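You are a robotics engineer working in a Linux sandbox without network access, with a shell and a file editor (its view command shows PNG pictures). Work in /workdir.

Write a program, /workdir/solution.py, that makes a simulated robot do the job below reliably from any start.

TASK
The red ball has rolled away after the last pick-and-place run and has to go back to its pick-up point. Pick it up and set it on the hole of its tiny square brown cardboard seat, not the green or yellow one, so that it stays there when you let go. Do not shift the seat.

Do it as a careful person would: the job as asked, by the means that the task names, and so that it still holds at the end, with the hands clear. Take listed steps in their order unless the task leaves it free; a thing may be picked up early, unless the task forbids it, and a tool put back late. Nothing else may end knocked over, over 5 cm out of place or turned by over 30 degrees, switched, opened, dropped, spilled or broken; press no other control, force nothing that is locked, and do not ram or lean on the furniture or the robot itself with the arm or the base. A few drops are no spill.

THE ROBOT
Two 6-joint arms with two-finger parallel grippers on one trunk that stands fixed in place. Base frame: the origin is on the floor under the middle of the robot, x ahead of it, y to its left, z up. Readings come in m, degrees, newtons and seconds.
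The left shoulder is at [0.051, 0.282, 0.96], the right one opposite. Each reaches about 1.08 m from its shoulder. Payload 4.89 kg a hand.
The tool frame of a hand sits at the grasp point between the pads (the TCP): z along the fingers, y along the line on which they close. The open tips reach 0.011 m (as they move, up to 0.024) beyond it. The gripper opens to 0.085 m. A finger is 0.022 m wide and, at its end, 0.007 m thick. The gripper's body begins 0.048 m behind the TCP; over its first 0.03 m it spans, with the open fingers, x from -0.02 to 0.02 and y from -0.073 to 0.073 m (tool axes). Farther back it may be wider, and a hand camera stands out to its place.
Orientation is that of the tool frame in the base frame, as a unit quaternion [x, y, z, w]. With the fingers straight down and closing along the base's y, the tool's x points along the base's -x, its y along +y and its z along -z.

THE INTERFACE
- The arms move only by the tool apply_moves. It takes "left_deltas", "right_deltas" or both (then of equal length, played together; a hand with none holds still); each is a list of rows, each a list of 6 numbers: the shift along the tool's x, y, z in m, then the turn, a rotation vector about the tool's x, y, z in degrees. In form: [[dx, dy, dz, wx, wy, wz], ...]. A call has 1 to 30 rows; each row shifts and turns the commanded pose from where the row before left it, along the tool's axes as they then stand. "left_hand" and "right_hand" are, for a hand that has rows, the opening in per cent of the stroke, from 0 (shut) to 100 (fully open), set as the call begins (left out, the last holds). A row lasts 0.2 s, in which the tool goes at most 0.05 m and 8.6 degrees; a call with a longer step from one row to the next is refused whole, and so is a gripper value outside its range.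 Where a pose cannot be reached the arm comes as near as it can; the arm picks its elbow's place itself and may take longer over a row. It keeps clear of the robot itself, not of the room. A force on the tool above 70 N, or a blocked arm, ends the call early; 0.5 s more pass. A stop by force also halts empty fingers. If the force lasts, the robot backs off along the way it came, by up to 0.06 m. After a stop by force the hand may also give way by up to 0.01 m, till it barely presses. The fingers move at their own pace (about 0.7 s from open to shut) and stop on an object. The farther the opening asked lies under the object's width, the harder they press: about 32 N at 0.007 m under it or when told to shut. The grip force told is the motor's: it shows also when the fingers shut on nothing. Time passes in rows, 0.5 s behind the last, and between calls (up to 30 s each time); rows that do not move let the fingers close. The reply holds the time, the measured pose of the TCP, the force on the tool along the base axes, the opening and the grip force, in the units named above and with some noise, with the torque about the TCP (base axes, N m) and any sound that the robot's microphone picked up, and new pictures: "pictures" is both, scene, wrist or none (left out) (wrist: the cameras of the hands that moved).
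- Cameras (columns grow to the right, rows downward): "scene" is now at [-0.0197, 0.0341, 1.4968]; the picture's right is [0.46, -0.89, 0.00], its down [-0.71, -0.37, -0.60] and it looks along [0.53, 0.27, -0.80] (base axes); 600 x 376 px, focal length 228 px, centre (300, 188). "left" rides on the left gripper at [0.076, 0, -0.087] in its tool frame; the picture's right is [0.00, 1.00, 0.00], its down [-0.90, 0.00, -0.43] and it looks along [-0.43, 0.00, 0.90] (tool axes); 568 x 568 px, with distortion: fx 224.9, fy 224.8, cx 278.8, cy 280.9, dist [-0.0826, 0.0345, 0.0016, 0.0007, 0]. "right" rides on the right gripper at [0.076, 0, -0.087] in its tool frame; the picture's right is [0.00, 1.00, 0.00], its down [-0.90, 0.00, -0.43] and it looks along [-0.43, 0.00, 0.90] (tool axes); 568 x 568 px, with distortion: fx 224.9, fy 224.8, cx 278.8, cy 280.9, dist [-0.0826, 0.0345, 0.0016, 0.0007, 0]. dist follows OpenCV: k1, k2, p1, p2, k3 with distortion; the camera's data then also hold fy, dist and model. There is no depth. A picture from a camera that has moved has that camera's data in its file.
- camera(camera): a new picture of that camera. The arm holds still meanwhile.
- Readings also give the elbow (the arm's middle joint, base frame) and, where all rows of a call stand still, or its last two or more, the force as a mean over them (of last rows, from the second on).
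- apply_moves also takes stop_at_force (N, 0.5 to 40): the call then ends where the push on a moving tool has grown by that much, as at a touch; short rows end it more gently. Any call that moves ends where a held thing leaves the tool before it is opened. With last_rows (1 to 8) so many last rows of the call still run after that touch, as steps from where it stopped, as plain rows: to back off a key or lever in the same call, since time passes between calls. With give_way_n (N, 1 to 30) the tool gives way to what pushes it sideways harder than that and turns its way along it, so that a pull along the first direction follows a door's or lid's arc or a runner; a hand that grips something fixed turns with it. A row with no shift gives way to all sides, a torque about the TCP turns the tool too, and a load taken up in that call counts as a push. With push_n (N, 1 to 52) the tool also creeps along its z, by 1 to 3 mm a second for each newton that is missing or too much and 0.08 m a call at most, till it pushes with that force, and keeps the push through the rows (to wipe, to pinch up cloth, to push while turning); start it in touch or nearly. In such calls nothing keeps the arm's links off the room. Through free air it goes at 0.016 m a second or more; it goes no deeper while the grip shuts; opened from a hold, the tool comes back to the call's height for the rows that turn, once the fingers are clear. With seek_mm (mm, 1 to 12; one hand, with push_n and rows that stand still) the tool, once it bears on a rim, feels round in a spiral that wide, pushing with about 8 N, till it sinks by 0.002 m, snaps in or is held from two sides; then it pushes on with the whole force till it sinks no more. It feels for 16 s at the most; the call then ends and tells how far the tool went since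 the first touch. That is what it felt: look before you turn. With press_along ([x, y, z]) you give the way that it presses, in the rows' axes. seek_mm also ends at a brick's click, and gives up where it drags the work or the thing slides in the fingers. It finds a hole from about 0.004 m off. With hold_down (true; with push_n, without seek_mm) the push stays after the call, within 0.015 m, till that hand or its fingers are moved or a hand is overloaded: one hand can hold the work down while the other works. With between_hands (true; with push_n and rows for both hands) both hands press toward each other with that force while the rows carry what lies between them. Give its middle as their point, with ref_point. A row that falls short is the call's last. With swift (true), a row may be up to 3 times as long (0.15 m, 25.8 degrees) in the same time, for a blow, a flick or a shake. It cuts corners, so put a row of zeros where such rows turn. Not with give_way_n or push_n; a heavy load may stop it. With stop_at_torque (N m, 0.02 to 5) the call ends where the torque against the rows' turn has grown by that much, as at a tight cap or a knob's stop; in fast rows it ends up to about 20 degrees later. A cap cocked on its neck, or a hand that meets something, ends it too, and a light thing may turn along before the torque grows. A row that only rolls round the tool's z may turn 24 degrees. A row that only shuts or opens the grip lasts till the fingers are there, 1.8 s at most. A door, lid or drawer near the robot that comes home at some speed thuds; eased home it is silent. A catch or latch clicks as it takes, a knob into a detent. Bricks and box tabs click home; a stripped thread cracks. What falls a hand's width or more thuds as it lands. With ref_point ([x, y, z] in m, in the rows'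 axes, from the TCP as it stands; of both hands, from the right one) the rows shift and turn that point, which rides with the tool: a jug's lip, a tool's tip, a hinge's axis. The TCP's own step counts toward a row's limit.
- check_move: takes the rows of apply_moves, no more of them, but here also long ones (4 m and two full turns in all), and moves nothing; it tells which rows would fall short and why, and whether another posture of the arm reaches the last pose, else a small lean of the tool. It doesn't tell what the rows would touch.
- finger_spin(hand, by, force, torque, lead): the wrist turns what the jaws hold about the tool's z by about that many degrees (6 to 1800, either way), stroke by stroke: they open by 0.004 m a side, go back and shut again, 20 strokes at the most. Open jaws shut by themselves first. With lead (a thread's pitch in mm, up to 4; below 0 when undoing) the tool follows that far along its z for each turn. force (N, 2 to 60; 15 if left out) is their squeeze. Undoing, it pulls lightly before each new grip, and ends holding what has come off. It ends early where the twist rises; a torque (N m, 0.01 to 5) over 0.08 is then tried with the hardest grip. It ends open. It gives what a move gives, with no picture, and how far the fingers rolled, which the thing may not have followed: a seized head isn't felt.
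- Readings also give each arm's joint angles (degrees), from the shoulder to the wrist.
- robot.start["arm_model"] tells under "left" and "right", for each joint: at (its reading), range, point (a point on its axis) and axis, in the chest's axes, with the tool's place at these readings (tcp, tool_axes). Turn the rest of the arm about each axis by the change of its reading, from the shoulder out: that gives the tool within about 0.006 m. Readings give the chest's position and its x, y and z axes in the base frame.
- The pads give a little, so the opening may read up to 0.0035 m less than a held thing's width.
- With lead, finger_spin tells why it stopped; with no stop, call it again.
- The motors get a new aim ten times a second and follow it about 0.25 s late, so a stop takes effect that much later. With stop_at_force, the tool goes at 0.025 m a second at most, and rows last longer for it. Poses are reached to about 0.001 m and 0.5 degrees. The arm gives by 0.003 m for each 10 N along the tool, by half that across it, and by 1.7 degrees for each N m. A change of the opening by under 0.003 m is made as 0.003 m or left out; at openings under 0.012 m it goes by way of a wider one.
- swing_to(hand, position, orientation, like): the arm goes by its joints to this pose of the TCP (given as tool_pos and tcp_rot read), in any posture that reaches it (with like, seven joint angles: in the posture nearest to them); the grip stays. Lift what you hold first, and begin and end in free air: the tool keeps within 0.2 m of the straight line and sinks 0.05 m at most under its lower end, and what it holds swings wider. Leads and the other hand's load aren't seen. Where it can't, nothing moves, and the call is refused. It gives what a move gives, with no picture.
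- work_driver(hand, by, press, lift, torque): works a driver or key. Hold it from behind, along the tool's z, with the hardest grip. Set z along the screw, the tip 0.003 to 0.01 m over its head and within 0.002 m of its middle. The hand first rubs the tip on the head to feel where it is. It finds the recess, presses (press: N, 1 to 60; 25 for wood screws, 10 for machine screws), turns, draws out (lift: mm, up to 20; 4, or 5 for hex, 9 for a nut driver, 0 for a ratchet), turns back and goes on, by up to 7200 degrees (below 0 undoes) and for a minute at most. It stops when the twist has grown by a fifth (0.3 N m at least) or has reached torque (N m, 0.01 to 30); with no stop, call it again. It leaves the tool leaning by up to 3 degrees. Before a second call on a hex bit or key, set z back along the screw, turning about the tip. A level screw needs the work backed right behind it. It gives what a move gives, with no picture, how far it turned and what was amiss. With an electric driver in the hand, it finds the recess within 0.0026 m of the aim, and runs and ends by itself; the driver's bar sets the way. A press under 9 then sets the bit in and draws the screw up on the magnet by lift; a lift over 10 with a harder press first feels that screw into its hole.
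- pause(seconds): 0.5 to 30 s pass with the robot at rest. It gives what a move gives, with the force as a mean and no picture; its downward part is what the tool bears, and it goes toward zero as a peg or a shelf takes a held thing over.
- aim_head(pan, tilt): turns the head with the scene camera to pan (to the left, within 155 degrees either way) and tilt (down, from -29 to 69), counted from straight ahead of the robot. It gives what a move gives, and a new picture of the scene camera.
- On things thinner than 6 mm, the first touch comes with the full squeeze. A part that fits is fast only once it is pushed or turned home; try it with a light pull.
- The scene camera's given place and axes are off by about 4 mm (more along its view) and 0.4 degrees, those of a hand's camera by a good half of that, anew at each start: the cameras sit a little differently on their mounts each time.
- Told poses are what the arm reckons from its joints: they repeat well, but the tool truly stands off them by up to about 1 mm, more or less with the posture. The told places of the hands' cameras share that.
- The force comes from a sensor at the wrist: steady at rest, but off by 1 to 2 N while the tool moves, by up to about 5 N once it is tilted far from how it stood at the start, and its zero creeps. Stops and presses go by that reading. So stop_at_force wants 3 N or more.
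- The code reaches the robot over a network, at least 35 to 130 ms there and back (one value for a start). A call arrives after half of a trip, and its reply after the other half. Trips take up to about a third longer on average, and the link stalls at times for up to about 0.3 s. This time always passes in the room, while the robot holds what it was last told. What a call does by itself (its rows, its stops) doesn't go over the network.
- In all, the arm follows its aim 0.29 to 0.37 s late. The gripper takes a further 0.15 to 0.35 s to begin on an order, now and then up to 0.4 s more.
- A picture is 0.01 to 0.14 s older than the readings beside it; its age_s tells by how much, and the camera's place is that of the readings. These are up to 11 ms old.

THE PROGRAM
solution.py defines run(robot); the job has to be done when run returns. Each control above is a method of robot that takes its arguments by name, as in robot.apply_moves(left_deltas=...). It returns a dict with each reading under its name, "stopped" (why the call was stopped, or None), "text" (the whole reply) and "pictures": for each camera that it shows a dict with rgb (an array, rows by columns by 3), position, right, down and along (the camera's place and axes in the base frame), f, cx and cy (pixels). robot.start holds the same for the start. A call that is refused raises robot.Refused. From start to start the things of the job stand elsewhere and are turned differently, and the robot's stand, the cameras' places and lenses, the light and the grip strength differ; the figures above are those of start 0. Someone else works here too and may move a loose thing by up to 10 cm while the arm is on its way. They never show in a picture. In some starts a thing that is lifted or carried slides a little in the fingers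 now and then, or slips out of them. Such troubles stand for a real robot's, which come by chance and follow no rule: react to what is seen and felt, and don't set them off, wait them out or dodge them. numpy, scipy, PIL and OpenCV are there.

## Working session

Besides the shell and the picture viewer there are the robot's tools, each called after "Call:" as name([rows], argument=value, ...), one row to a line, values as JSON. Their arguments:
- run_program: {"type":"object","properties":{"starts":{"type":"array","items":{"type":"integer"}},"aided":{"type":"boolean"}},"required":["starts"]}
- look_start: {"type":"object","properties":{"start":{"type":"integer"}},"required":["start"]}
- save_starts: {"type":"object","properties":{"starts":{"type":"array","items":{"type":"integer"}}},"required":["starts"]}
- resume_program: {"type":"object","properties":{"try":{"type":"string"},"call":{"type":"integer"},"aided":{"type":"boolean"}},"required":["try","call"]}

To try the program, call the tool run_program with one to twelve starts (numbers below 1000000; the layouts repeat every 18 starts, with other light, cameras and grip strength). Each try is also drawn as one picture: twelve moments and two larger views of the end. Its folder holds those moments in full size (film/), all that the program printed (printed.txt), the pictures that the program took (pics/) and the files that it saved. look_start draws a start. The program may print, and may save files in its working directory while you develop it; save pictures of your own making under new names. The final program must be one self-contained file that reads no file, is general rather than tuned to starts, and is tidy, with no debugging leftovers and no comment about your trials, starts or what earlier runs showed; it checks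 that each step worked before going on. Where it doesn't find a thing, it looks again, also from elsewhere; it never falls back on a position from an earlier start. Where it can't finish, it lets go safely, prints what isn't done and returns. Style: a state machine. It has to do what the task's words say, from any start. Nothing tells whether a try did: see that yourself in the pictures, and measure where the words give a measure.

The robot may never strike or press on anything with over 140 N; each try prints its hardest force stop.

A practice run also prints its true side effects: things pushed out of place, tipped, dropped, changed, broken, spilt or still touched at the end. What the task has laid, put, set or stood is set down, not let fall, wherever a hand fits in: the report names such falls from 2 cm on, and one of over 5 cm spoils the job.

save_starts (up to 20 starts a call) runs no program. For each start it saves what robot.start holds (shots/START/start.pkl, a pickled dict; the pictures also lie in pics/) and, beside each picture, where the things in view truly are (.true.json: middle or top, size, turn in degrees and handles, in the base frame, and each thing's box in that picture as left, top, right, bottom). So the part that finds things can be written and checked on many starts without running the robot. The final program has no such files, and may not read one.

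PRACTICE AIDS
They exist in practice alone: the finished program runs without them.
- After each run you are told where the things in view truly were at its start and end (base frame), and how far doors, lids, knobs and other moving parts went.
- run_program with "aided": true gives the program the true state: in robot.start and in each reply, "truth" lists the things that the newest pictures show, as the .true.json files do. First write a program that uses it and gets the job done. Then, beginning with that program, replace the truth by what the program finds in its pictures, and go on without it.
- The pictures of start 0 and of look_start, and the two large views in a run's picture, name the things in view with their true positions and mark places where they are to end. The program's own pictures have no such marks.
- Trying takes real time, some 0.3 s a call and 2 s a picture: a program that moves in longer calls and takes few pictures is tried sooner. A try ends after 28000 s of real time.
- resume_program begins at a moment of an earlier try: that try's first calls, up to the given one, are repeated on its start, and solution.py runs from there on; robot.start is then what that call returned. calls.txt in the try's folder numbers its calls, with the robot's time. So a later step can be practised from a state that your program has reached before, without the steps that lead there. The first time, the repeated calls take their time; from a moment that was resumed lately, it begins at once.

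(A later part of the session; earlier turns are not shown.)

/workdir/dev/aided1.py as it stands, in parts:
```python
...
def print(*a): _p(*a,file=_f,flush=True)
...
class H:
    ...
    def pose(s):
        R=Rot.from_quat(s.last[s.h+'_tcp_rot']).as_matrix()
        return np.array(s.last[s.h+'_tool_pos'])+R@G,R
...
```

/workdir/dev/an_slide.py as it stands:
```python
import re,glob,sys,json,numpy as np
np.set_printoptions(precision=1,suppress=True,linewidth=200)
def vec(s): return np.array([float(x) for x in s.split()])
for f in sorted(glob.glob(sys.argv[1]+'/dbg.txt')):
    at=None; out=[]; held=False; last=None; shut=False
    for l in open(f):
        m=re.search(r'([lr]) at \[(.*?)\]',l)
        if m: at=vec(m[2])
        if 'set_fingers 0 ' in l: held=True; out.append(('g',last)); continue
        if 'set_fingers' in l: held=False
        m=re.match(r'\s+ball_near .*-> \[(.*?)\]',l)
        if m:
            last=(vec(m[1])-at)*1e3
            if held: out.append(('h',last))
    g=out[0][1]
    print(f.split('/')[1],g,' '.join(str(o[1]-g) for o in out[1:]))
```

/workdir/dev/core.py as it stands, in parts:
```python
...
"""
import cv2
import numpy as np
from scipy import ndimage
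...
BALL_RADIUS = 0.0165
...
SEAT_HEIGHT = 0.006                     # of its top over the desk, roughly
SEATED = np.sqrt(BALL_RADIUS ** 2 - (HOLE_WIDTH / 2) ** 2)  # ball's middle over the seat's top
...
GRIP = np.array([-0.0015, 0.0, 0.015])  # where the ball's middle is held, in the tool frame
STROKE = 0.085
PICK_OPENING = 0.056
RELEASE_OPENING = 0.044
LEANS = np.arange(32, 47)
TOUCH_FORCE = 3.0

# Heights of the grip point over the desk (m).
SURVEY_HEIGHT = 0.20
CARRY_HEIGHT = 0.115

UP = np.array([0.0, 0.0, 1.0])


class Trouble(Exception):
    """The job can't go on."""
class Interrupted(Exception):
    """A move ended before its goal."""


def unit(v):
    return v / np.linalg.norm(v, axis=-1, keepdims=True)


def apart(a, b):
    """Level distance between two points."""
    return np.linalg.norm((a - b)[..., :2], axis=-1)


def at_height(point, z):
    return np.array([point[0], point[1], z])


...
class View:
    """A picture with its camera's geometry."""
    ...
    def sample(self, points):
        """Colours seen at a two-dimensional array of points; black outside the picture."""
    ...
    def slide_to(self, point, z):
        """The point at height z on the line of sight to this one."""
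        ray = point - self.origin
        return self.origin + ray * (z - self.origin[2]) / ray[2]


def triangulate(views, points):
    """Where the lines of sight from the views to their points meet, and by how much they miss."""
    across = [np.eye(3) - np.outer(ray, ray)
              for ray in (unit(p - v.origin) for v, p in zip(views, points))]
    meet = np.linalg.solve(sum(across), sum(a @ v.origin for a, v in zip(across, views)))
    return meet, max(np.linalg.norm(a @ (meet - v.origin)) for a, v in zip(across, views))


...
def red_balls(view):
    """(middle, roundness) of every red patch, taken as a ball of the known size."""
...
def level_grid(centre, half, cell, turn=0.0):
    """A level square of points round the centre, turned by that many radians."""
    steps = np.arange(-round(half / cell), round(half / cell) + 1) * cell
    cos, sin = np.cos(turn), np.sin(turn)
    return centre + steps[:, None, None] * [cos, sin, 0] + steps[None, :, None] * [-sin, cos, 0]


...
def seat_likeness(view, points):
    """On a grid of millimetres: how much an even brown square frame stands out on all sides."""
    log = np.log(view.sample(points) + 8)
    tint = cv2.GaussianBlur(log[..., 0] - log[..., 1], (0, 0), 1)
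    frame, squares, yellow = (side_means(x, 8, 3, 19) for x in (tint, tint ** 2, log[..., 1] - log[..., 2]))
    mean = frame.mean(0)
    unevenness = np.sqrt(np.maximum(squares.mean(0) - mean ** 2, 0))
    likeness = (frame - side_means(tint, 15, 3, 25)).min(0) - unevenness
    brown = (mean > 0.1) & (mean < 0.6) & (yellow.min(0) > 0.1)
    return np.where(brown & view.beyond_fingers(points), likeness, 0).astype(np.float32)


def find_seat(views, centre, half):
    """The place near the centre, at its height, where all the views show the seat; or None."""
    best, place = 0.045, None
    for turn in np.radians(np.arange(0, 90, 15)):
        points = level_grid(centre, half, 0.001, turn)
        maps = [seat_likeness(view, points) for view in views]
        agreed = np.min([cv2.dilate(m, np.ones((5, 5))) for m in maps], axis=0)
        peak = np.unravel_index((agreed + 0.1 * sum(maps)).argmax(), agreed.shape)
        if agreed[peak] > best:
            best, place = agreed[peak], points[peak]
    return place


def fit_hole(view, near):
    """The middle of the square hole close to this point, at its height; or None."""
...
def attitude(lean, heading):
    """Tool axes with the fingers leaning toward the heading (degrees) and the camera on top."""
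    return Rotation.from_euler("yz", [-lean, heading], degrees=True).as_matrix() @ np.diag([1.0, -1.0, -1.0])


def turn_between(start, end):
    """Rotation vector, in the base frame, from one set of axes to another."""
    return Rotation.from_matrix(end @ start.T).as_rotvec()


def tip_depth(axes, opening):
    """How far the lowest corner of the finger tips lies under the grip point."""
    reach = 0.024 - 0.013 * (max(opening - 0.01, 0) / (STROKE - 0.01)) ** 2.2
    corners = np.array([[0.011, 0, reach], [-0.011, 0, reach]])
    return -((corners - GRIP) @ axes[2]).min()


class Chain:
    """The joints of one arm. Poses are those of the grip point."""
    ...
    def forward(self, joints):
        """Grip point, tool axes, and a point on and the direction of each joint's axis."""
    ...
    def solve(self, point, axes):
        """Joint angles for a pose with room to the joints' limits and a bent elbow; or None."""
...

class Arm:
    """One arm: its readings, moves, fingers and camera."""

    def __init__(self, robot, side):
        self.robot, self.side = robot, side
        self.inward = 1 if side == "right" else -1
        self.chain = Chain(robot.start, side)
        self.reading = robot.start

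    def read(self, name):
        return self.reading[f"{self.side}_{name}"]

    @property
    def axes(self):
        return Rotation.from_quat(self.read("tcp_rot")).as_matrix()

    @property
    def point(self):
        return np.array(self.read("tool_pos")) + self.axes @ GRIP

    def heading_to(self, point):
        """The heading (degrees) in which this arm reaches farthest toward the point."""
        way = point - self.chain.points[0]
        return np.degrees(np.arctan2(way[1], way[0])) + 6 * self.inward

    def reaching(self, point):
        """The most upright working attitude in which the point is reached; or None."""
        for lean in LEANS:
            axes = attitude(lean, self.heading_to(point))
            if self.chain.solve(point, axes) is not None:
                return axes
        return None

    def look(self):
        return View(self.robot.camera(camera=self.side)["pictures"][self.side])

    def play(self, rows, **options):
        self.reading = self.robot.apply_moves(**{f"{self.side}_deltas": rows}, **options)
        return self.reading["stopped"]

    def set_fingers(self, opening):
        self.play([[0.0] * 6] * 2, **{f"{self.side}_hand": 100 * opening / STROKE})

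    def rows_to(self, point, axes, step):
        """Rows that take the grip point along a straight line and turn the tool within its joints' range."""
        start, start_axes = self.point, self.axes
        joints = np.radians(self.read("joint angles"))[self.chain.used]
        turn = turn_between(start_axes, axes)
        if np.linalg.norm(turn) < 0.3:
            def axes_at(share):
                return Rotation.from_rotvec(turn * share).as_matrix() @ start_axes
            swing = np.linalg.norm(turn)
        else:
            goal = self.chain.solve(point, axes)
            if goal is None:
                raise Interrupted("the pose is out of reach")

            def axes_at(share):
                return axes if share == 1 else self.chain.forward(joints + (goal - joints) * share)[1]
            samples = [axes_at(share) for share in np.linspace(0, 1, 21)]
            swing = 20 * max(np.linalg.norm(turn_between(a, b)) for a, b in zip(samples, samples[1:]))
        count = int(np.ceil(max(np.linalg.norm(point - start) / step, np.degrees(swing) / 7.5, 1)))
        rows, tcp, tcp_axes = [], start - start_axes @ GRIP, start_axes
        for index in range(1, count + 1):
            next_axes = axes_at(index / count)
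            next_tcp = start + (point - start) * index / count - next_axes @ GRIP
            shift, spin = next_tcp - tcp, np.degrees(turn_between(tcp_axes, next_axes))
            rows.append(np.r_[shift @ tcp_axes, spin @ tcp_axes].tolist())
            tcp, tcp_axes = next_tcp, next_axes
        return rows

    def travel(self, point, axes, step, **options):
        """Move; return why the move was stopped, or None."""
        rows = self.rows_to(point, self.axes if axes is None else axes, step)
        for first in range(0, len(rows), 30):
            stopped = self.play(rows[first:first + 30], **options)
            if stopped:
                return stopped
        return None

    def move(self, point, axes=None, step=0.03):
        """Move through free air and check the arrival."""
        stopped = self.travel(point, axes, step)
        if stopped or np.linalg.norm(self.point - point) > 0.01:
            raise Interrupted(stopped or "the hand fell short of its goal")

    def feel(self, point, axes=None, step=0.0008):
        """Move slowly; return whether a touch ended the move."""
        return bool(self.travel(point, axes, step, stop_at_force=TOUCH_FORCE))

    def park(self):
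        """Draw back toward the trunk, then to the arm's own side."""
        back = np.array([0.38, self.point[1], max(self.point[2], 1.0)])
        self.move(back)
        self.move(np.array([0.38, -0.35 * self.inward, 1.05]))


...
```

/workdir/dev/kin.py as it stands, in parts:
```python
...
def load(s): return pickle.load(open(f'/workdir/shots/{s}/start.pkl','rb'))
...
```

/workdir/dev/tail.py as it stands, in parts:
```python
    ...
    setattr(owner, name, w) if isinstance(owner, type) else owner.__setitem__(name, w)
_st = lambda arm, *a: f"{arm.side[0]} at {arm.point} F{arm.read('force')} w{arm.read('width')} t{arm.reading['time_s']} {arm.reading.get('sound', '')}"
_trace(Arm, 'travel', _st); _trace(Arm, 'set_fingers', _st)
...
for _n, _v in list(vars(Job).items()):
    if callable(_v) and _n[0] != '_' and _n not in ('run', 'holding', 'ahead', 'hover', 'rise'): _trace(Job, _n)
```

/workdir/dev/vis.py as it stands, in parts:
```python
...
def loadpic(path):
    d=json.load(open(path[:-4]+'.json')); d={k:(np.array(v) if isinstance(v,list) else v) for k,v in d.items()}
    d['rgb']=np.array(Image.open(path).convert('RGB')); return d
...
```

```bash
cd /workdir && python dev/an_slide.py 'runs/007_*'; cp dev/core.py dev/core_v1.py; grep -h -B1 -A3 'set_down  -> set_down' runs/007_start103/dbg.txt | sed 's/stopped in row.*as mu/TOUCH/' | cut -c1-150; grep -B4 'set_down  -> set_down' runs/007_start103/dbg.txt | sed 's/stopped in row.*as mu/TOUCH/' | cut -c1-150 | head -3;  grep triang runs/007_start103/dbg.txt
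python - <<'E'
import re,glob,numpy as np
np.set_printoptions(precision=1,suppress=True,linewidth=200)
def vec(s): return np.array([float(x) for x in s.split()])
for f in sorted(glob.glob('/workdir/runs/00[567]_*/dbg.txt')):
    t=open(f).read()
    m=re.search(r'triangulate .*-> \(\[(.*?)\],(.*?)\)',t)
    if not m: continue
    hole=vec(m[1]); 
    v=re.findall(r'ball_near \[.*?\] 0.003.* -> \[(.*?)\]',t); v2=re.findall(r'ball_near \[.*?\] 0.004.* -> \[(.*?)\]',t)
    tz=re.findall(r'0.0008 -> stopped.* at \[(.*?)\]',t); sz=re.findall(r'0.0005 -> stopped.* at \[(.*?)\]',t)
    print(f.split('/')[3],'miss',m[2],'ball-hole',(vec(v[-1])-hole)*1e3,(vec(v2[-1])-hole)*1e3,'holez %.1f'%(hole[2]*1e3-757),'desk touch',vec(tz[0])[2],'seat touch',[vec(s)[2].item() for s in sz])
E
```

```text
007_start100 [-0.6  0.1 -3.1] [-2.3 -1.8  5.1] [-2.6 -1.5  5.2] [-2.7 -1.5  5. ]
007_start101 [ 1.  -0.6  8. ] [-0.7  0.5  1. ] [-0.8  0.5  0.4] [-0.9  0.6  0.3]
007_start102 [ 0.4 -0.7  3.1] [-4.8 -1.7  7.6] [-4.5 -1.6  8.1] [-4.8 -2.   8. ] [-4.4 -1.7  7.2]
007_start103 [0.3 0.2 1.7] [ 1.  -2.4  2.3] [ 1.2 -2.3  0.9] [ 1.  -2.1  1.5] [ 0.7 -2.4  1.4] [ 0.8 -2.2  1.9] [ 0.9 -2.4  1.7] [ 0.7 -2.2  1.6]
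007_start104 [ 0.3 -0.9  4.2] [-0.6 -1.9  2.9] [-0.9 -1.7  3. ] [-1.1 -1.4  2.2]
007_start105 [ 0.  -0.5 -0.8] [-1.1  1.5  0.7] [-1.   1.6  0.8] [-0.7  1.4  0.4]
007_start106 [-1.1  0.1 -3.2] [-0.7  0.   1.1] [-0.5  0.3  1.5] [-0.7  0.2  0.8]
007_start107 [-0.7  0.  -2.7] [ 0.6 -1.5  2.1] [ 1.1 -0.9  2. ] [ 0.9 -1.2  1.8]
007_start108 [ 0.6 -0.4 -0.4] [ 0.4 -0.7  1.3] [ 0.1 -1.   1. ] [ 0.  -0.7  0.8]
007_start109 [0.  0.  3.8] [ 0.6 -0.9  0.8] [ 0.8 -0.9  1.1] [ 0.4 -0.9  0.7]
007_start110 [ 0.6  0.2 -4.5] [-1.3 -2.3 -0.2] [-1.5 -2.4 -0.5] [-1.5 -2.1 -1.1]
007_start111 [0.4 0.3 6.7] [ 0.4 -1.4  1.1] [ 0.4 -1.6  1.4] [ 0.4 -1.5  0.7]
  travel [ 0.9629 -0.0456  0.7833] <(3, 3)> 0.0050 -> None r at [ 0.9636 -0.0457  0.7832] F[-2.1, 0.8, -1.0] w0.0328 t51.5 
  set_down  -> set_down 
  travel [ 0.9657 -0.0474  0.7959] <(3, 3)> 0.0120 -> None r at [ 0.9658 -0.047   0.7955] F[-2.4, 0.9, -0.9] w0.0328 t52.7 
  ball_near [ 0.9658 -0.047   0.7955] 0.0250 -> [ 0.9669 -0.049   0.7991] 
  travel [ 0.9645 -0.0454  0.7833] <(3, 3)> 0.0120 -> None r at [ 0.9648 -0.0458  0.7837] F[-2.1, 0.8, -0.2] w0.0328 t54.2 
  ball_near [ 0.9639 -0.0458  0.7842] 0.0250 -> [ 0.9652 -0.0477  0.7874] 
  travel [ 0.9644 -0.0455  0.7667] <(3, 3)> 0.0005 -> TOUCH r at [ 0.9629 -0.0456  0.7733] F[-2.1, 0.7, 1.0] w0.0328 t49.7 
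  ball_near [ 0.9629 -0.0456  0.7733] 0.0250 -> [ 0.9639 -0.0478  0.7764] 
  triangulate ([ 0.9666 -0.0473  0.7589],[ 0.966  -0.0469  0.7589]) -> ([ 0.9657 -0.0474  0.7622],0.0002) 
005_start0 miss 0.0001 ball-hole [-0.7 -0.4 13.3] [-0.3  0.1 12. ] holez 0.2 desk touch 0.7583 seat touch [0.7719]
005_start3 miss 0.0001 ball-hole [ 0.3  0.3 12.1] [ 0.6  0.1 11.5] holez 5.2 desk touch 0.76 seat touch [0.7737]
006_start20 miss 0.0000 ball-hole [-0.5 -0.4 11.5] [ 0.  -0.4 11.1] holez 1.3 desk touch 0.7586 seat touch [0.7729]
006_start23 miss 0.0001 ball-hole [-0.2  0.1 12.1] [ 0.1  0.1 11.9] holez 2.8 desk touch 0.7596 seat touch [0.7739]
006_start25 miss 0.0001 ball-hole [-0.6 -0.3 12.3] [ 0.1  0.  13.1] holez 4.6 desk touch 0.7591 seat touch [0.767]
006_start28 miss 0.0001 ball-hole [ 0.5 -0.2 12.1] [ 0.6  0.2 11.9] holez 4.0 desk touch 0.7594 seat touch [0.7739]
006_start29 miss 0.0002 ball-hole [-0.4 -0.1 14.3] [-0.1  0.2 15.2] holez -0.8 desk touch 0.7594 seat touch [0.7742, 0.7738]
006_start30 miss 0.0001 ball-hole [-0.4 -0.7 15.5] [ 0.  -0.5 14.6] holez 0.9 desk touch 0.7593 seat touch [0.7733]
006_start32 miss 0.0002 ball-hole [-0.6  0.1 13.1] [-0.4  0.6 12.6] holez 3.9 desk touch 0.7589 seat touch [0.7732]
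006_start33 miss 0.0002 ball-hole [-0.1  0.  12.5] [ 0.4  0.2 11.9] holez 7.8 desk touch 0.7589 seat touch [0.7648]
006_start34 miss 0.0003 ball-hole [-0.9 -0.2 15.3] [-0.4 -0.2 16.1] holez 4.4 desk touch 0.7594 seat touch [0.7732]
006_start35 miss 0.0000 ball-hole [-0.8 -0.2 15.7] [-0.7  0.  14.9] holez 3.6 desk touch 0.7597 seat touch [0.7711]
007_start100 miss 0.0000 ball-hole [-0.6 -0.3 13.8] [-0.3  0.2 14.3] holez -0.9 desk touch 0.7588 seat touch [0.769]
007_start101 miss 0.0000 ball-hole [-0.2 -0.1 14.2] [ 0.2  0.2 14. ] holez 9.6 desk touch 0.7588 seat touch [0.7726]
007_start102 miss 0.0001 ball-hole [-0.4 -0.3 14.6] [-0.4  0.1 13.7] holez 5.6 desk touch 0.7593 seat touch [0.7675]
007_start103 miss 0.0002 ball-hole [-0.9 -0.4 13.5] [-0.6 -0.4 13.1] holez 5.2 desk touch 0.759 seat touch [0.7733, 0.7731]
007_start104 miss 0.0000 ball-hole [-0.6 -0.7 14.3] [-0.2  0.1 13.2] holez 6.7 desk touch 0.7595 seat touch [0.7715]
007_start105 miss 0.0002 ball-hole [-0.6 -0.3 13.8] [-0.4  0.  13.6] holez 2.0 desk touch 0.7594 seat touch [0.7733]
007_start106 miss 0.0000 ball-hole [-0.7 -0.1 13.9] [-0.2 -0.2 13.8] holez 0.2 desk touch 0.759 seat touch [0.7734]
007_start107 miss 0.0001 ball-hole [-0.5  0.  12.7] [ 0.   0.4 12. ] holez 1.9 desk touch 0.7595 seat touch [0.7731]
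007_start108 miss 0.0000 ball-hole [-0.4 -0.5 12.6] [-0.5 -0.3 12.7] holez 3.3 desk touch 0.7591 seat touch [0.7733]
007_start109 miss 0.0002 ball-hole [-0.5 -0.5 12.8] [-0.2 -0.3 12.5] holez 5.9 desk touch 0.7584 seat touch [0.7719]
007_start110 miss 0.0001 ball-hole [-0.6  0.  12.5] [ 0.1 -0.1 13.9] holez -2.7 desk touch 0.7589 seat touch [0.7724]
007_start111 miss 0.0000 ball-hole [-0.2 -0.2 13.7] [ 0.4  0.2 13.1] holez 11.0 desk touch 0.7608 seat touch [0.7751]
```

```bash
cd /workdir/dev && cat > t_num.py <<'E'
import sys,glob,re,numpy as np,cv2,pickle
import core,vis
from core import *
np.set_printoptions(precision=3,suppress=True,linewidth=200)
st=pickle.load(open('../shots/0/start.pkl','rb'))
print(st['arm_model']['right']['range'],st['arm_model']['left']['range'])
def vec(s): return np.array([float(x) for x in s.split()])
for d in sorted(glob.glob('../runs/00[67]_*'))[::2]:
    t=open(d+'/dbg.txt').read()
    hole=vec(re.search(r'triangulate .*-> \(\[(.*?)\]',t)[1])
    cz=vec(re.findall(r'travel \[(.*?)\] <\(3, 3\)> 0.0200',t)[0])[2]
    fs=[f for f in sorted(glob.glob(d+'/pics/*.png')) if 'scene' not in f]
    views=[View(vis.loadpic(f)) for f in fs]
    aims=[v for v in views if 0.045<apart(v.origin,hole)<0.07 and 0.18<v.origin[2]-hole[2]<0.225]
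    v=aims[0]; out=[]
    for dz in (-0.016,0,0.016):
        c=v.slide_to(hole,hole[2]+dz)
        out.append(max(seat_likeness(v,level_grid(c,0.03,0.001,t_)).max() for t_ in np.radians(np.arange(0,90,15))))
    p=level_grid(hole,0.009,0.001,np.radians(42)); lg=np.log(v.sample(p)+8); ring=np.ones(p.shape[:2],bool); ring[3:-3,3:-3]=False
    m=lg[ring].mean(0)
    last=views[-1]
    fp=max(seat_likeness(last,level_grid(hole,0.13,0.001,t_)).max() for t_ in np.radians(np.arange(0,90,15)))
    print(d[-12:],'carry z',cz,'like',np.array(out),'tint %.2f yellow %.2f'%(m[0]-m[1],m[1]-m[2]),'false after %.3f'%fp)
E
python t_num.py; grep -h '<(3, 3)> 0.0200' ../runs/00[567]*/dbg.txt | awk '{print $4,$5}' | grep -o '0\.8[0-9]*\]' | sort | sed -n '1,3p;$p'
```

```text
[[-170.0, 170.0], [-95.0, 112.0], [0.0, 0.0], [2.0, 164.0], [-66.0, 273.0], [-170.0, 170.0], [-175.0, 175.0]] [[-170.0, 170.0], [-95.0, 112.0], [0.0, 0.0], [2.0, 164.0], [-66.0, 273.0], [-170.0, 170.0], [-175.0, 175.0]]
/006_start20 carry z 0.8662 like [0.087 0.092 0.088] tint 0.23 yellow 0.30 false after 0.012
0.8616]
0.8623]
0.8635]
0.8767]Traceback (most recent call last):
  File "/workdir/dev/t_num.py", line 15, in <module>
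    v=aims[0]; out=[]
      ~~~~^^^
IndexError: list index out of range
```

```bash
cd /workdir/dev && sed -i 's/0.045<apart(v.origin,hole)<0.07 and 0.18<v.origin\[2\]-hole\[2\]<0.225/0.035<apart(v.origin,hole)<0.08 and 0.17<v.origin[2]-hole[2]<0.235/; s/\[::2\]:/:/' t_num.py && python t_num.py 2>&1 | tail -n +2
```

```text
/006_start20 carry z 0.8662 like [0.087 0.092 0.088] tint 0.23 yellow 0.30 false after 0.012
/006_start23 carry z 0.8672 like [0.073 0.084 0.08 ] tint 0.32 yellow 0.36 false after 0.000
/006_start25 carry z 0.8616 like [0.077 0.087 0.082] tint 0.25 yellow 0.31 false after 0.000
/006_start28 carry z 0.8665 like [0.087 0.095 0.089] tint 0.30 yellow 0.36 false after 0.000
/006_start29 carry z 0.8646 like [0.058 0.075 0.078] tint 0.22 yellow 0.36 false after 0.001
/006_start30 carry z 0.8635 like [0.062 0.067 0.065] tint 0.28 yellow 0.35 false after 0.001
/006_start32 carry z 0.8687 like [0.069 0.078 0.073] tint 0.27 yellow 0.33 false after 0.002
/006_start33 carry z 0.8712 like [0.085 0.102 0.095] tint 0.29 yellow 0.41 false after 0.001
/006_start34 carry z 0.871 like [0.067 0.085 0.09 ] tint 0.20 yellow 0.33 false after 0.002
/006_start35 carry z 0.8707 like [0.073 0.079 0.078] tint 0.33 yellow 0.35 false after 0.001
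007_start100 carry z 0.8645 like [0.063 0.073 0.074] tint 0.29 yellow 0.33 false after 0.003
007_start101 carry z 0.8748 like [0.086 0.093 0.088] tint 0.27 yellow 0.35 false after 0.000
007_start102 carry z 0.8691 like [0.071 0.081 0.081] tint 0.29 yellow 0.36 false after 0.001
007_start103 carry z 0.8679 like [0.067 0.087 0.082] tint 0.32 yellow 0.43 false after 0.000
007_start104 carry z 0.8715 like [0.062 0.075 0.079] tint 0.37 yellow 0.37 false after 0.002
007_start105 carry z 0.8643 like [0.076 0.08  0.076] tint 0.29 yellow 0.38 false after 0.001
007_start106 carry z 0.8623 like [0.076 0.083 0.076] tint 0.24 yellow 0.35 false after 0.001
007_start107 carry z 0.865 like [0.082 0.089 0.084] tint 0.30 yellow 0.35 false after 0.000
007_start108 carry z 0.8652 like [0.078 0.086 0.079] tint 0.30 yellow 0.34 false after 0.000
007_start109 carry z 0.8684 like [0.076 0.09  0.083] tint 0.30 yellow 0.33 false after 0.001
007_start110 carry z 0.8644 like [0.079 0.089 0.085] tint 0.29 yellow 0.36 false after 0.016
007_start111 carry z 0.8767 like [0.078 0.093 0.089] tint 0.30 yellow 0.38 false after 0.001
```

```bash
cd /workdir/dev && python - <<'E'
s=open('core_v1.py').read()
head=s[:s.index('class Arm:')]
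head=head.replace('''LEANS = np.arange(32, 47)
TOUCH_FORCE = 3.0
''','''LEANS = range(32, 47)                   # of the fingers from the plumb line, when working
TOUCH_FORCE = 3.0                       # ends a move that looks for a touch
GUARD_FORCE = 8.0                       # ends a move that expects none
''').replace('''CARRY_HEIGHT = 0.115

UP = np.array([0.0, 0.0, 1.0])
''','''CARRY_HEIGHT = 0.12

PATIENCE = 12                           # how often one state may be entered

UP = np.array([0.0, 0.0, 1.0])
LEVEL = np.array([1.0, 1.0, 0.0])
''').replace('''    """A move ended before its goal."""''','''    """A step broke off; the job can be taken up again."""''')
head=head.replace('''(mean < 0.6) & (yellow.min(0) > 0.1)''','''(mean < 0.6) & (yellow.min(0) > 0.1) & (yellow.max(0) < 0.8)''').replace('best, place = 0.045, None','best, place = 0.04, None')
head=head.replace('import cv2\n','from collections import Counter\n\nimport cv2\n')
body='''class Arm:
    """One arm: its readings, moves, fingers and camera."""

    def __init__(self, robot, side):
        self.robot, self.side = robot, side
        self.inward = 1 if side == "right" else -1
        self.chain = Chain(robot.start, side)
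        self.reading = robot.start

    def read(self, name):
        return self.reading[f"{self.side}_{name}"]

    @property
    def axes(self):
        return Rotation.from_quat(self.read("tcp_rot")).as_matrix()

    @property
    def point(self):
        return np.array(self.read("tool_pos")) + self.axes @ GRIP

    @property
    def holding(self):
        return self.read("width") > BALL_RADIUS and self.read("gripper_force") > 5

    def reaching(self, point, turn=0, leans=LEANS):
        """The first of these leans at which the point is reached, as tool axes; or None.

        The turn is counted from the heading in which the arm reaches farthest.
        """
        way = point - self.chain.points[0]
        heading = np.degrees(np.arctan2(way[1], way[0])) + (6 + turn) * self.inward
        for lean in leans:
            if self.chain.solve(point, attitude(lean, heading)) is not None:
                return attitude(lean, heading)
        return None

    def attitude_for(self, point, blocked):
        """The attitude to try at the point after that many were blocked."""
        upright = [(turn, [0]) for turn in (135, 45, 0, 90)]
        found = []
        for turn, leans in [(0, LEANS), *upright, (25, LEANS), (-40, LEANS)]:
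            axes = self.reaching(point, turn, leans)
            if axes is not None:
                found.append(axes)
            if len(found) > blocked:
                return axes
        if not found:
            raise Interrupted("the place is out of reach")
        return found[blocked % len(found)]

    def above(self, point, z, axes):
        """The place at height z over the point, drawn back as far as the arm's reach asks."""
        outward = unit((point - self.chain.points[0]) * LEVEL)
        for back in np.arange(0, 0.1, 0.01):
            place = at_height(point - back * outward, z)
            if self.chain.solve(place, axes) is not None:
                return place
        return at_height(point, z)

    def look(self):
        return View(self.robot.camera(camera=self.side)["pictures"][self.side])

    def play(self, rows, **options):
        self.reading = self.robot.apply_moves(**{f"{self.side}_deltas": rows}, **options)
        return self.reading["stopped"]

    def set_fingers(self, opening):
        self.play([[0.0] * 6] * 2, **{f"{self.side}_hand": 100 * opening / STROKE})

    def attitudes_to(self, point, axes):
        """Tool axes as a function of the share of the way; wide turns follow the joints' range."""
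        start_axes = self.axes
        turn = turn_between(start_axes, axes)
        if np.linalg.norm(turn) < 0.1:
            return lambda share: Rotation.from_rotvec(turn * share).as_matrix() @ start_axes
        joints = np.radians(self.read("joint angles"))[self.chain.used]
        goal = self.chain.solve(point, axes)
        if goal is None:
            raise Interrupted("the pose is out of reach")
        return lambda share: axes if share == 1 else self.chain.forward(joints + (goal - joints) * share)[1]

    def rows_to(self, point, axes, step):
        """Rows that take the grip point along a straight line to the pose."""
        axes_at, start = self.attitudes_to(point, axes), self.point
        samples = [axes_at(share) for share in np.linspace(0, 1, 21)]
        swing = 20 * max(np.linalg.norm(turn_between(a, b)) for a, b in zip(samples, samples[1:]))
        count = int(np.ceil(max(np.linalg.norm(point - start) / step, np.degrees(swing) / 7.5, 1)))
        rows, tcp, tcp_axes = [], start - self.axes @ GRIP, self.axes
        for index in range(1, count + 1):
            next_axes = axes_at(index / count)
            next_tcp = start + (point - start) * index / count - next_axes @ GRIP
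            shift, spin = next_tcp - tcp, np.degrees(turn_between(tcp_axes, next_axes))
            rows.append(np.r_[shift @ tcp_axes, spin @ tcp_axes].tolist())
            tcp, tcp_axes = next_tcp, next_axes
        return rows

    def travel(self, point, axes, step, **options):
        """Move; return whether the hand got there."""
        rows = self.rows_to(point, self.axes if axes is None else axes, step)
        for first in range(0, len(rows), 30):
            if self.play(rows[first:first + 30], **options):
                return False
        return np.linalg.norm(self.point - point) < 0.005

    def move(self, point, axes=None, step=0.03):
        """Move through air that is known to be free."""
        if not self.travel(point, axes, step):
            raise Interrupted(self.reading["stopped"] or "the hand fell short of its goal")

    def creep(self, point, axes=None):
        """Move where something may be in the way; return whether the hand got there."""
        return self.travel(point, axes, 0.005, stop_at_force=GUARD_FORCE)

    def feel(self, point, axes=None, step=0.0008):
        """Move very slowly; return whether a touch ended the move."""
        self.travel(point, axes, step, stop_at_force=TOUCH_FORCE)
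        return bool(self.reading["stopped"])

    def park(self):
        """Return to the starting pose, draw back toward the trunk and go to the arm's own side."""
        if np.linalg.norm(self.point - self.chain.grip) > 0.01:
            self.move(self.chain.grip, self.chain.axes)
        self.move(np.array([0.38, self.point[1], max(self.point[2], 1.0)]))
        self.move(np.array([0.38, -0.35 * self.inward, 1.05]))


# ---------------------------------------------------------------- the job

class Job:
    """The state machine. Each state is a method that returns the next state, or None at the end."""

    def __init__(self, robot):
        self.robot = robot
        self.arm, self.idle = Arm(robot, "right"), Arm(robot, "left")
        self.desk = None            # height of the desk
        self.clearing = None        # where the ball lay at first: free desk to look round from
        self.ball = None            # middle of the ball where it lies, or last lay
        self.seat = None            # middle of the top of the seat's hole
        self.ball_axes = None       # attitude of the hand at the ball
        self.seat_axes = None       # attitude of the hand at the seat
        self.blocked = Counter()    # attitudes given up at "ball" and at "seat"
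        self.visits = Counter()     # how often each state was entered

    def run(self):
        state = self.spot_ball
        while state:
            self.visits[state] += 1
            if self.visits[state] > PATIENCE:
                raise Trouble(f"the step {state.__name__} was tried {PATIENCE} times in vain")
            try:
                state = state()
            except (Interrupted, self.robot.Refused) as reason:
                print(f"{state.__name__} broke off: {reason}")
                state = self.regroup

    @property
    def place(self):
        """Where the ball's middle belongs."""
        return self.seat + SEATED * UP

    # -- looking

    def ball_in(self, views):
        """The best sighting of the ball lying on the desk, or None."""
        low, high = (0.6, 0.9) if self.desk is None else (self.desk - 0.03, self.desk + 0.09)
        found = [(roundness - 0.3 * np.linalg.norm(middle - view.origin), middle)
                 for view in views for middle, roundness in red_balls(view)
                 if roundness > 0.78 and low < middle[2] < high and np.hypot(*middle[:2]) < 1.25]
        return max(found, key=lambda item: item[0])[1] if found else None

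    def ball_near(self, point, within):
        """The ball's middle, which the hand's camera has to show within that distance of the point."""
        for _ in range(2):
            found = [(roundness, middle) for middle, roundness in red_balls(self.arm.look())
                     if roundness > 0.45 and apart(middle, point) < within and abs(middle[2] - point[2]) < 0.04]
            if found:
                return max(found, key=lambda item: item[0])[1]
        raise Interrupted("the ball is not where it should be")

    def held_ball(self):
        """The middle of the ball in the fingers."""
        if not self.arm.holding:
            raise Interrupted("the ball has left the fingers")
        return self.ball_near(self.arm.point, 0.03)

    def head_views(self):
        for pan, tilt in ((0, 48), (-25, 52), (25, 52), (0, 65), (0, 35)):
            yield View(self.robot.aim_head(pan=pan, tilt=tilt)["pictures"]["scene"])

    def lookouts(self):
        """Views of the desk from one place after another."""
        yield self.arm.look()
        yield self.idle.look()
        yield from self.head_views()
        if self.seat is None:
            for arm in (self.idle, self.arm):
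                arm.park()
                yield arm.look()
        else:
            for share in (0.7, 0.35, 0.0, -0.25):
                yield self.view_from(self.clearing + share * (self.seat - self.clearing))
        yield from self.head_views()

    def view_from(self, point):
        """The hand's view from high over the point."""
        goal = at_height(point, self.desk + SURVEY_HEIGHT)
        self.arm.move(goal, self.arm.attitude_for(goal, 0))
        return self.arm.look()

    # -- handling

    def rise(self):
        """Go up till the things on the desk are below the hand."""
        arm, height = self.arm, self.desk + CARRY_HEIGHT
        if arm.point[2] < height - 0.005:
            arm.move(arm.above(arm.point, height, arm.axes), step=0.015)

    def let_go(self):
        """Open the fingers a little and lift them off the ball."""
        arm = self.arm
        arm.set_fingers(RELEASE_OPENING)
        if arm.read("width") < RELEASE_OPENING - 0.005:
            raise Interrupted("the fingers did not open")
        arm.move(arm.above(arm.point, arm.point[2] + 0.035, arm.axes), step=0.007)

    def lower_and_let_go(self):
        """Set the ball down right under the hand."""
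        self.arm.creep(at_height(self.arm.point, self.desk + 0.04))
        self.arm.feel(at_height(self.arm.point, self.desk - 0.02))
        self.let_go()

    # -- states

    def spot_ball(self):
        """Find the ball with the hands and the head."""
        for view in self.lookouts():
            ball = self.ball_in([view])
            if ball is not None:
                break
        else:
            raise Trouble("the ball is nowhere to be seen")
        self.ball = ball
        if self.clearing is None:
            self.idle.park()
            self.clearing, self.desk = ball, ball[2] - BALL_RADIUS
        return self.spot_seat if self.seat is None else self.choose_hand

    def spot_seat(self):
        """Look for the seat from pairs of places over the free desk."""
        for ahead, inward in ((0.03, -0.03), (0.13, 0.0), (-0.08, 0.05), (0.05, 0.06)):
            views = [self.view_from(self.clearing + [ahead, (inward + shift) * self.arm.inward, 0])
                     for shift in (0.0, 0.08)]
            ball = self.ball_in(views) if self.seat is None else None
            if ball is not None:
                self.ball, self.desk = ball, ball[2] - BALL_RADIUS
            seat = find_seat(views, at_height(views[0].origin + [0.2, 0, 0], self.desk + SEAT_HEIGHT), 0.35)
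            if seat is not None:
                self.seat = seat
                return self.choose_hand
        raise Trouble("the brown seat is nowhere to be seen")

    def choose_hand(self):
        """Keep the hand unless the other one reaches the seat much more upright."""
        own, other = (arm.reaching(self.place) for arm in (self.arm, self.idle))
        if own is None and other is None:
            raise Trouble("the seat is out of reach")
        if own is None or (other is not None and own[2, 2] - other[2, 2] > 0.06):
            if self.arm.holding:
                return self.put_back
            self.arm.park()
            self.arm, self.idle = self.idle, self.arm
            self.view_from(self.clearing)
        return self.carry if self.arm.holding else self.approach_ball

    def approach_ball(self):
        """Come over the ball, following it by sight if it has moved."""
        arm = self.arm
        arm.set_fingers(PICK_OPENING)
        self.ball_axes = arm.attitude_for(self.ball, self.blocked["ball"])
        if not arm.creep(arm.above(self.ball, self.desk + CARRY_HEIGHT, self.ball_axes), self.ball_axes):
            return self.change_grasp
        expected, self.ball = self.ball, self.ball_near(self.ball, 0.2)
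        return self.approach_ball if apart(self.ball, expected) > 0.015 else self.grasp

    def grasp(self):
        """Straddle the ball, feel for what it lies on, and shut the fingers at its height."""
        arm, axes = self.arm, self.ball_axes
        for height in (0.045, 0.012):
            if not arm.creep(arm.above(self.ball, self.ball[2] + height, axes), axes):
                return self.change_grasp
            self.ball = self.ball_near(self.ball, 0.006)
        arm.feel(self.ball - 0.03 * UP, axes)
        felt = arm.point[2] - tip_depth(axes, PICK_OPENING) + BALL_RADIUS
        if felt > self.ball[2] + 0.011:
            return self.change_grasp
        arm.move(at_height(self.ball, max(felt, self.ball[2] - 0.012)), axes, step=0.004)
        self.ball_near(self.ball, 0.005)
        arm.set_fingers(0)
        if abs(arm.read("width") - 2 * BALL_RADIUS) > 0.004:
            arm.set_fingers(PICK_OPENING)
            return self.change_grasp
        return self.carry

    def change_grasp(self):
        """Something is in the hand's way at the ball: come from another side next."""
        self.blocked["ball"] += 1
        return self.regroup

    def carry(self):
        """Take the ball over the things on the desk, to just short of the seat."""
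        self.rise()
        self.held_ball()
        self.seat_axes = self.arm.attitude_for(self.place, self.blocked["seat"])
        short = self.seat - 0.08 * ahead_of(self.seat_axes)
        self.arm.move(at_height(short, self.desk + CARRY_HEIGHT), self.seat_axes, step=0.02)
        return self.aim

    def aim(self):
        """Measure the hole from two sides, looking past the held ball."""
        axes, views, holes = self.seat_axes, [], []
        for aside in (-0.02, 0.02):
            if not self.arm.creep(self.seat - 0.055 * ahead_of(axes) + aside * axes[:, 1] + 0.075 * UP, axes):
                return self.change_approach
            views.append(self.arm.look())
            seat = find_seat(views[-1:], self.seat, 0.04)
            holes.append(None if seat is None else fit_hole(views[-1], seat))
            if holes[-1] is None:
                self.rise()
                return self.spot_seat
        hole, miss = triangulate(views, holes)
        if miss > 0.001 or abs(hole[2] - self.desk - SEAT_HEIGHT) > 0.025:
            raise Interrupted("the two views of the hole disagree")
        expected, self.seat = self.seat, hole
        return self.carry if apart(hole, expected) > 0.015 else self.set_down

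    def set_down(self):
        """Centre the ball, wherever it sits in the fingers, over the hole and lower it to a touch."""
        arm, axes, place = self.arm, self.seat_axes, self.place
        offset = np.zeros(3)
        for height in (0.022, 0.012, 0.012, 0.012):
            if not arm.creep(place + height * UP - offset, axes):
                return self.change_approach
            ball = self.held_ball()
            offset = (ball - arm.point) * LEVEL
            if height < 0.02 and apart(ball, place) < 0.0008:
                break
        touched = arm.feel(place - 0.025 * UP - offset, axes, step=0.0005)
        ball = self.held_ball()
        gap = ball[2] - place[2]
        if not touched or apart(ball, place) > 0.0025:
            arm.move(arm.point + 0.012 * UP, axes, step=0.005)
            return self.regroup
        if gap > (0.004 if self.visits[self.put_back] < 2 else 0.012):
            return self.put_back
        return self.release

    def change_approach(self):
        """Something is in the hand's way at the seat: come from another side next."""
        self.blocked["seat"] += 1
        return self.regroup

    def put_back(self):
        """Set the ball down where it was taken, so as to take it afresh."""
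        self.rise()
        self.arm.move(self.arm.above(self.ball, self.desk + CARRY_HEIGHT, self.ball_axes), self.ball_axes, step=0.02)
        self.lower_and_let_go()
        return self.regroup

    def release(self):
        """Leave the ball on the hole."""
        self.let_go()
        return self.verify

    def verify(self):
        """See that the ball stays on the hole as the hand withdraws, and that no seat is left empty."""
        self.ball_near(self.place, 0.003)
        self.rise()
        self.robot.pause(seconds=1.5)
        self.ball_near(self.place, 0.004)
        empty = find_seat([self.view_from(self.seat - 0.15 * unit((self.seat - self.clearing) * LEVEL))],
                          self.seat, 0.11)
        if empty is not None:
            self.seat = empty
            return self.regroup
        self.ball_near(self.place, 0.008)
        return None

    def regroup(self):
        """Get clear of the desk and take up the job from what is in the hand."""
        if self.arm.holding:
            return self.carry
        if self.desk is not None:
            self.rise()
        self.robot.pause(seconds=2)
        return self.spot_ball

    def withdraw(self):
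        """Give up safely: set down what is held and lift the hand clear."""
        for step in (self.put_back, self.lower_and_let_go):
            with suppress(Interrupted, self.robot.Refused):
                if self.arm.holding:
                    step()
        with suppress(Interrupted, self.robot.Refused):
            if self.desk is not None:
                self.rise()


def run(robot):
    job = Job(robot)
    try:
        job.run()
        print("Done: the red ball rests on the hole of its seat.")
    except Trouble as reason:
        job.withdraw()
        print(f"Not done: the red ball is not on its seat; {reason}.")
'''
head=head.replace('from collections import Counter\n','from collections import Counter\nfrom contextlib import suppress\n')
head=head.replace('''def turn_between(''','''def ahead_of(axes):
    """The level direction in which the hand heads."""
    return unit(axes[:, 0] * LEVEL)


def turn_between(''')
open('core.py','w').write(head+body)
t=open('tail.py').read()
t=t.replace("_n not in ('run', 'holding', 'ahead', 'hover', 'rise')","_n not in ('run', 'rise', 'held_ball', 'lookouts', 'head_views', 'view_from')")
t=t.replace("t{arm.reading['time_s']} ","t{arm.reading['time_s']} {'STOP' if arm.reading.get('stopped') else ''} ").replace("""F{arm.read('force')} w""","""F{arm.read('force')} j{arm.read('joint angles')[-1]} w""")
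open('tail.py','w').write(t)
E
python -c "import core"; cd ..; cat dev/core.py dev/tail.py > solution.py; wc -l solution.py
```

```text
741 solution.py
```

```bash
cd /workdir && sed -i 's/self.ball_near(self.place, 0.008)/self.ball_near(self.place, 0.015)/' dev/core.py && cat dev/core.py dev/tail.py > solution.py
```

```text
(no output)
```

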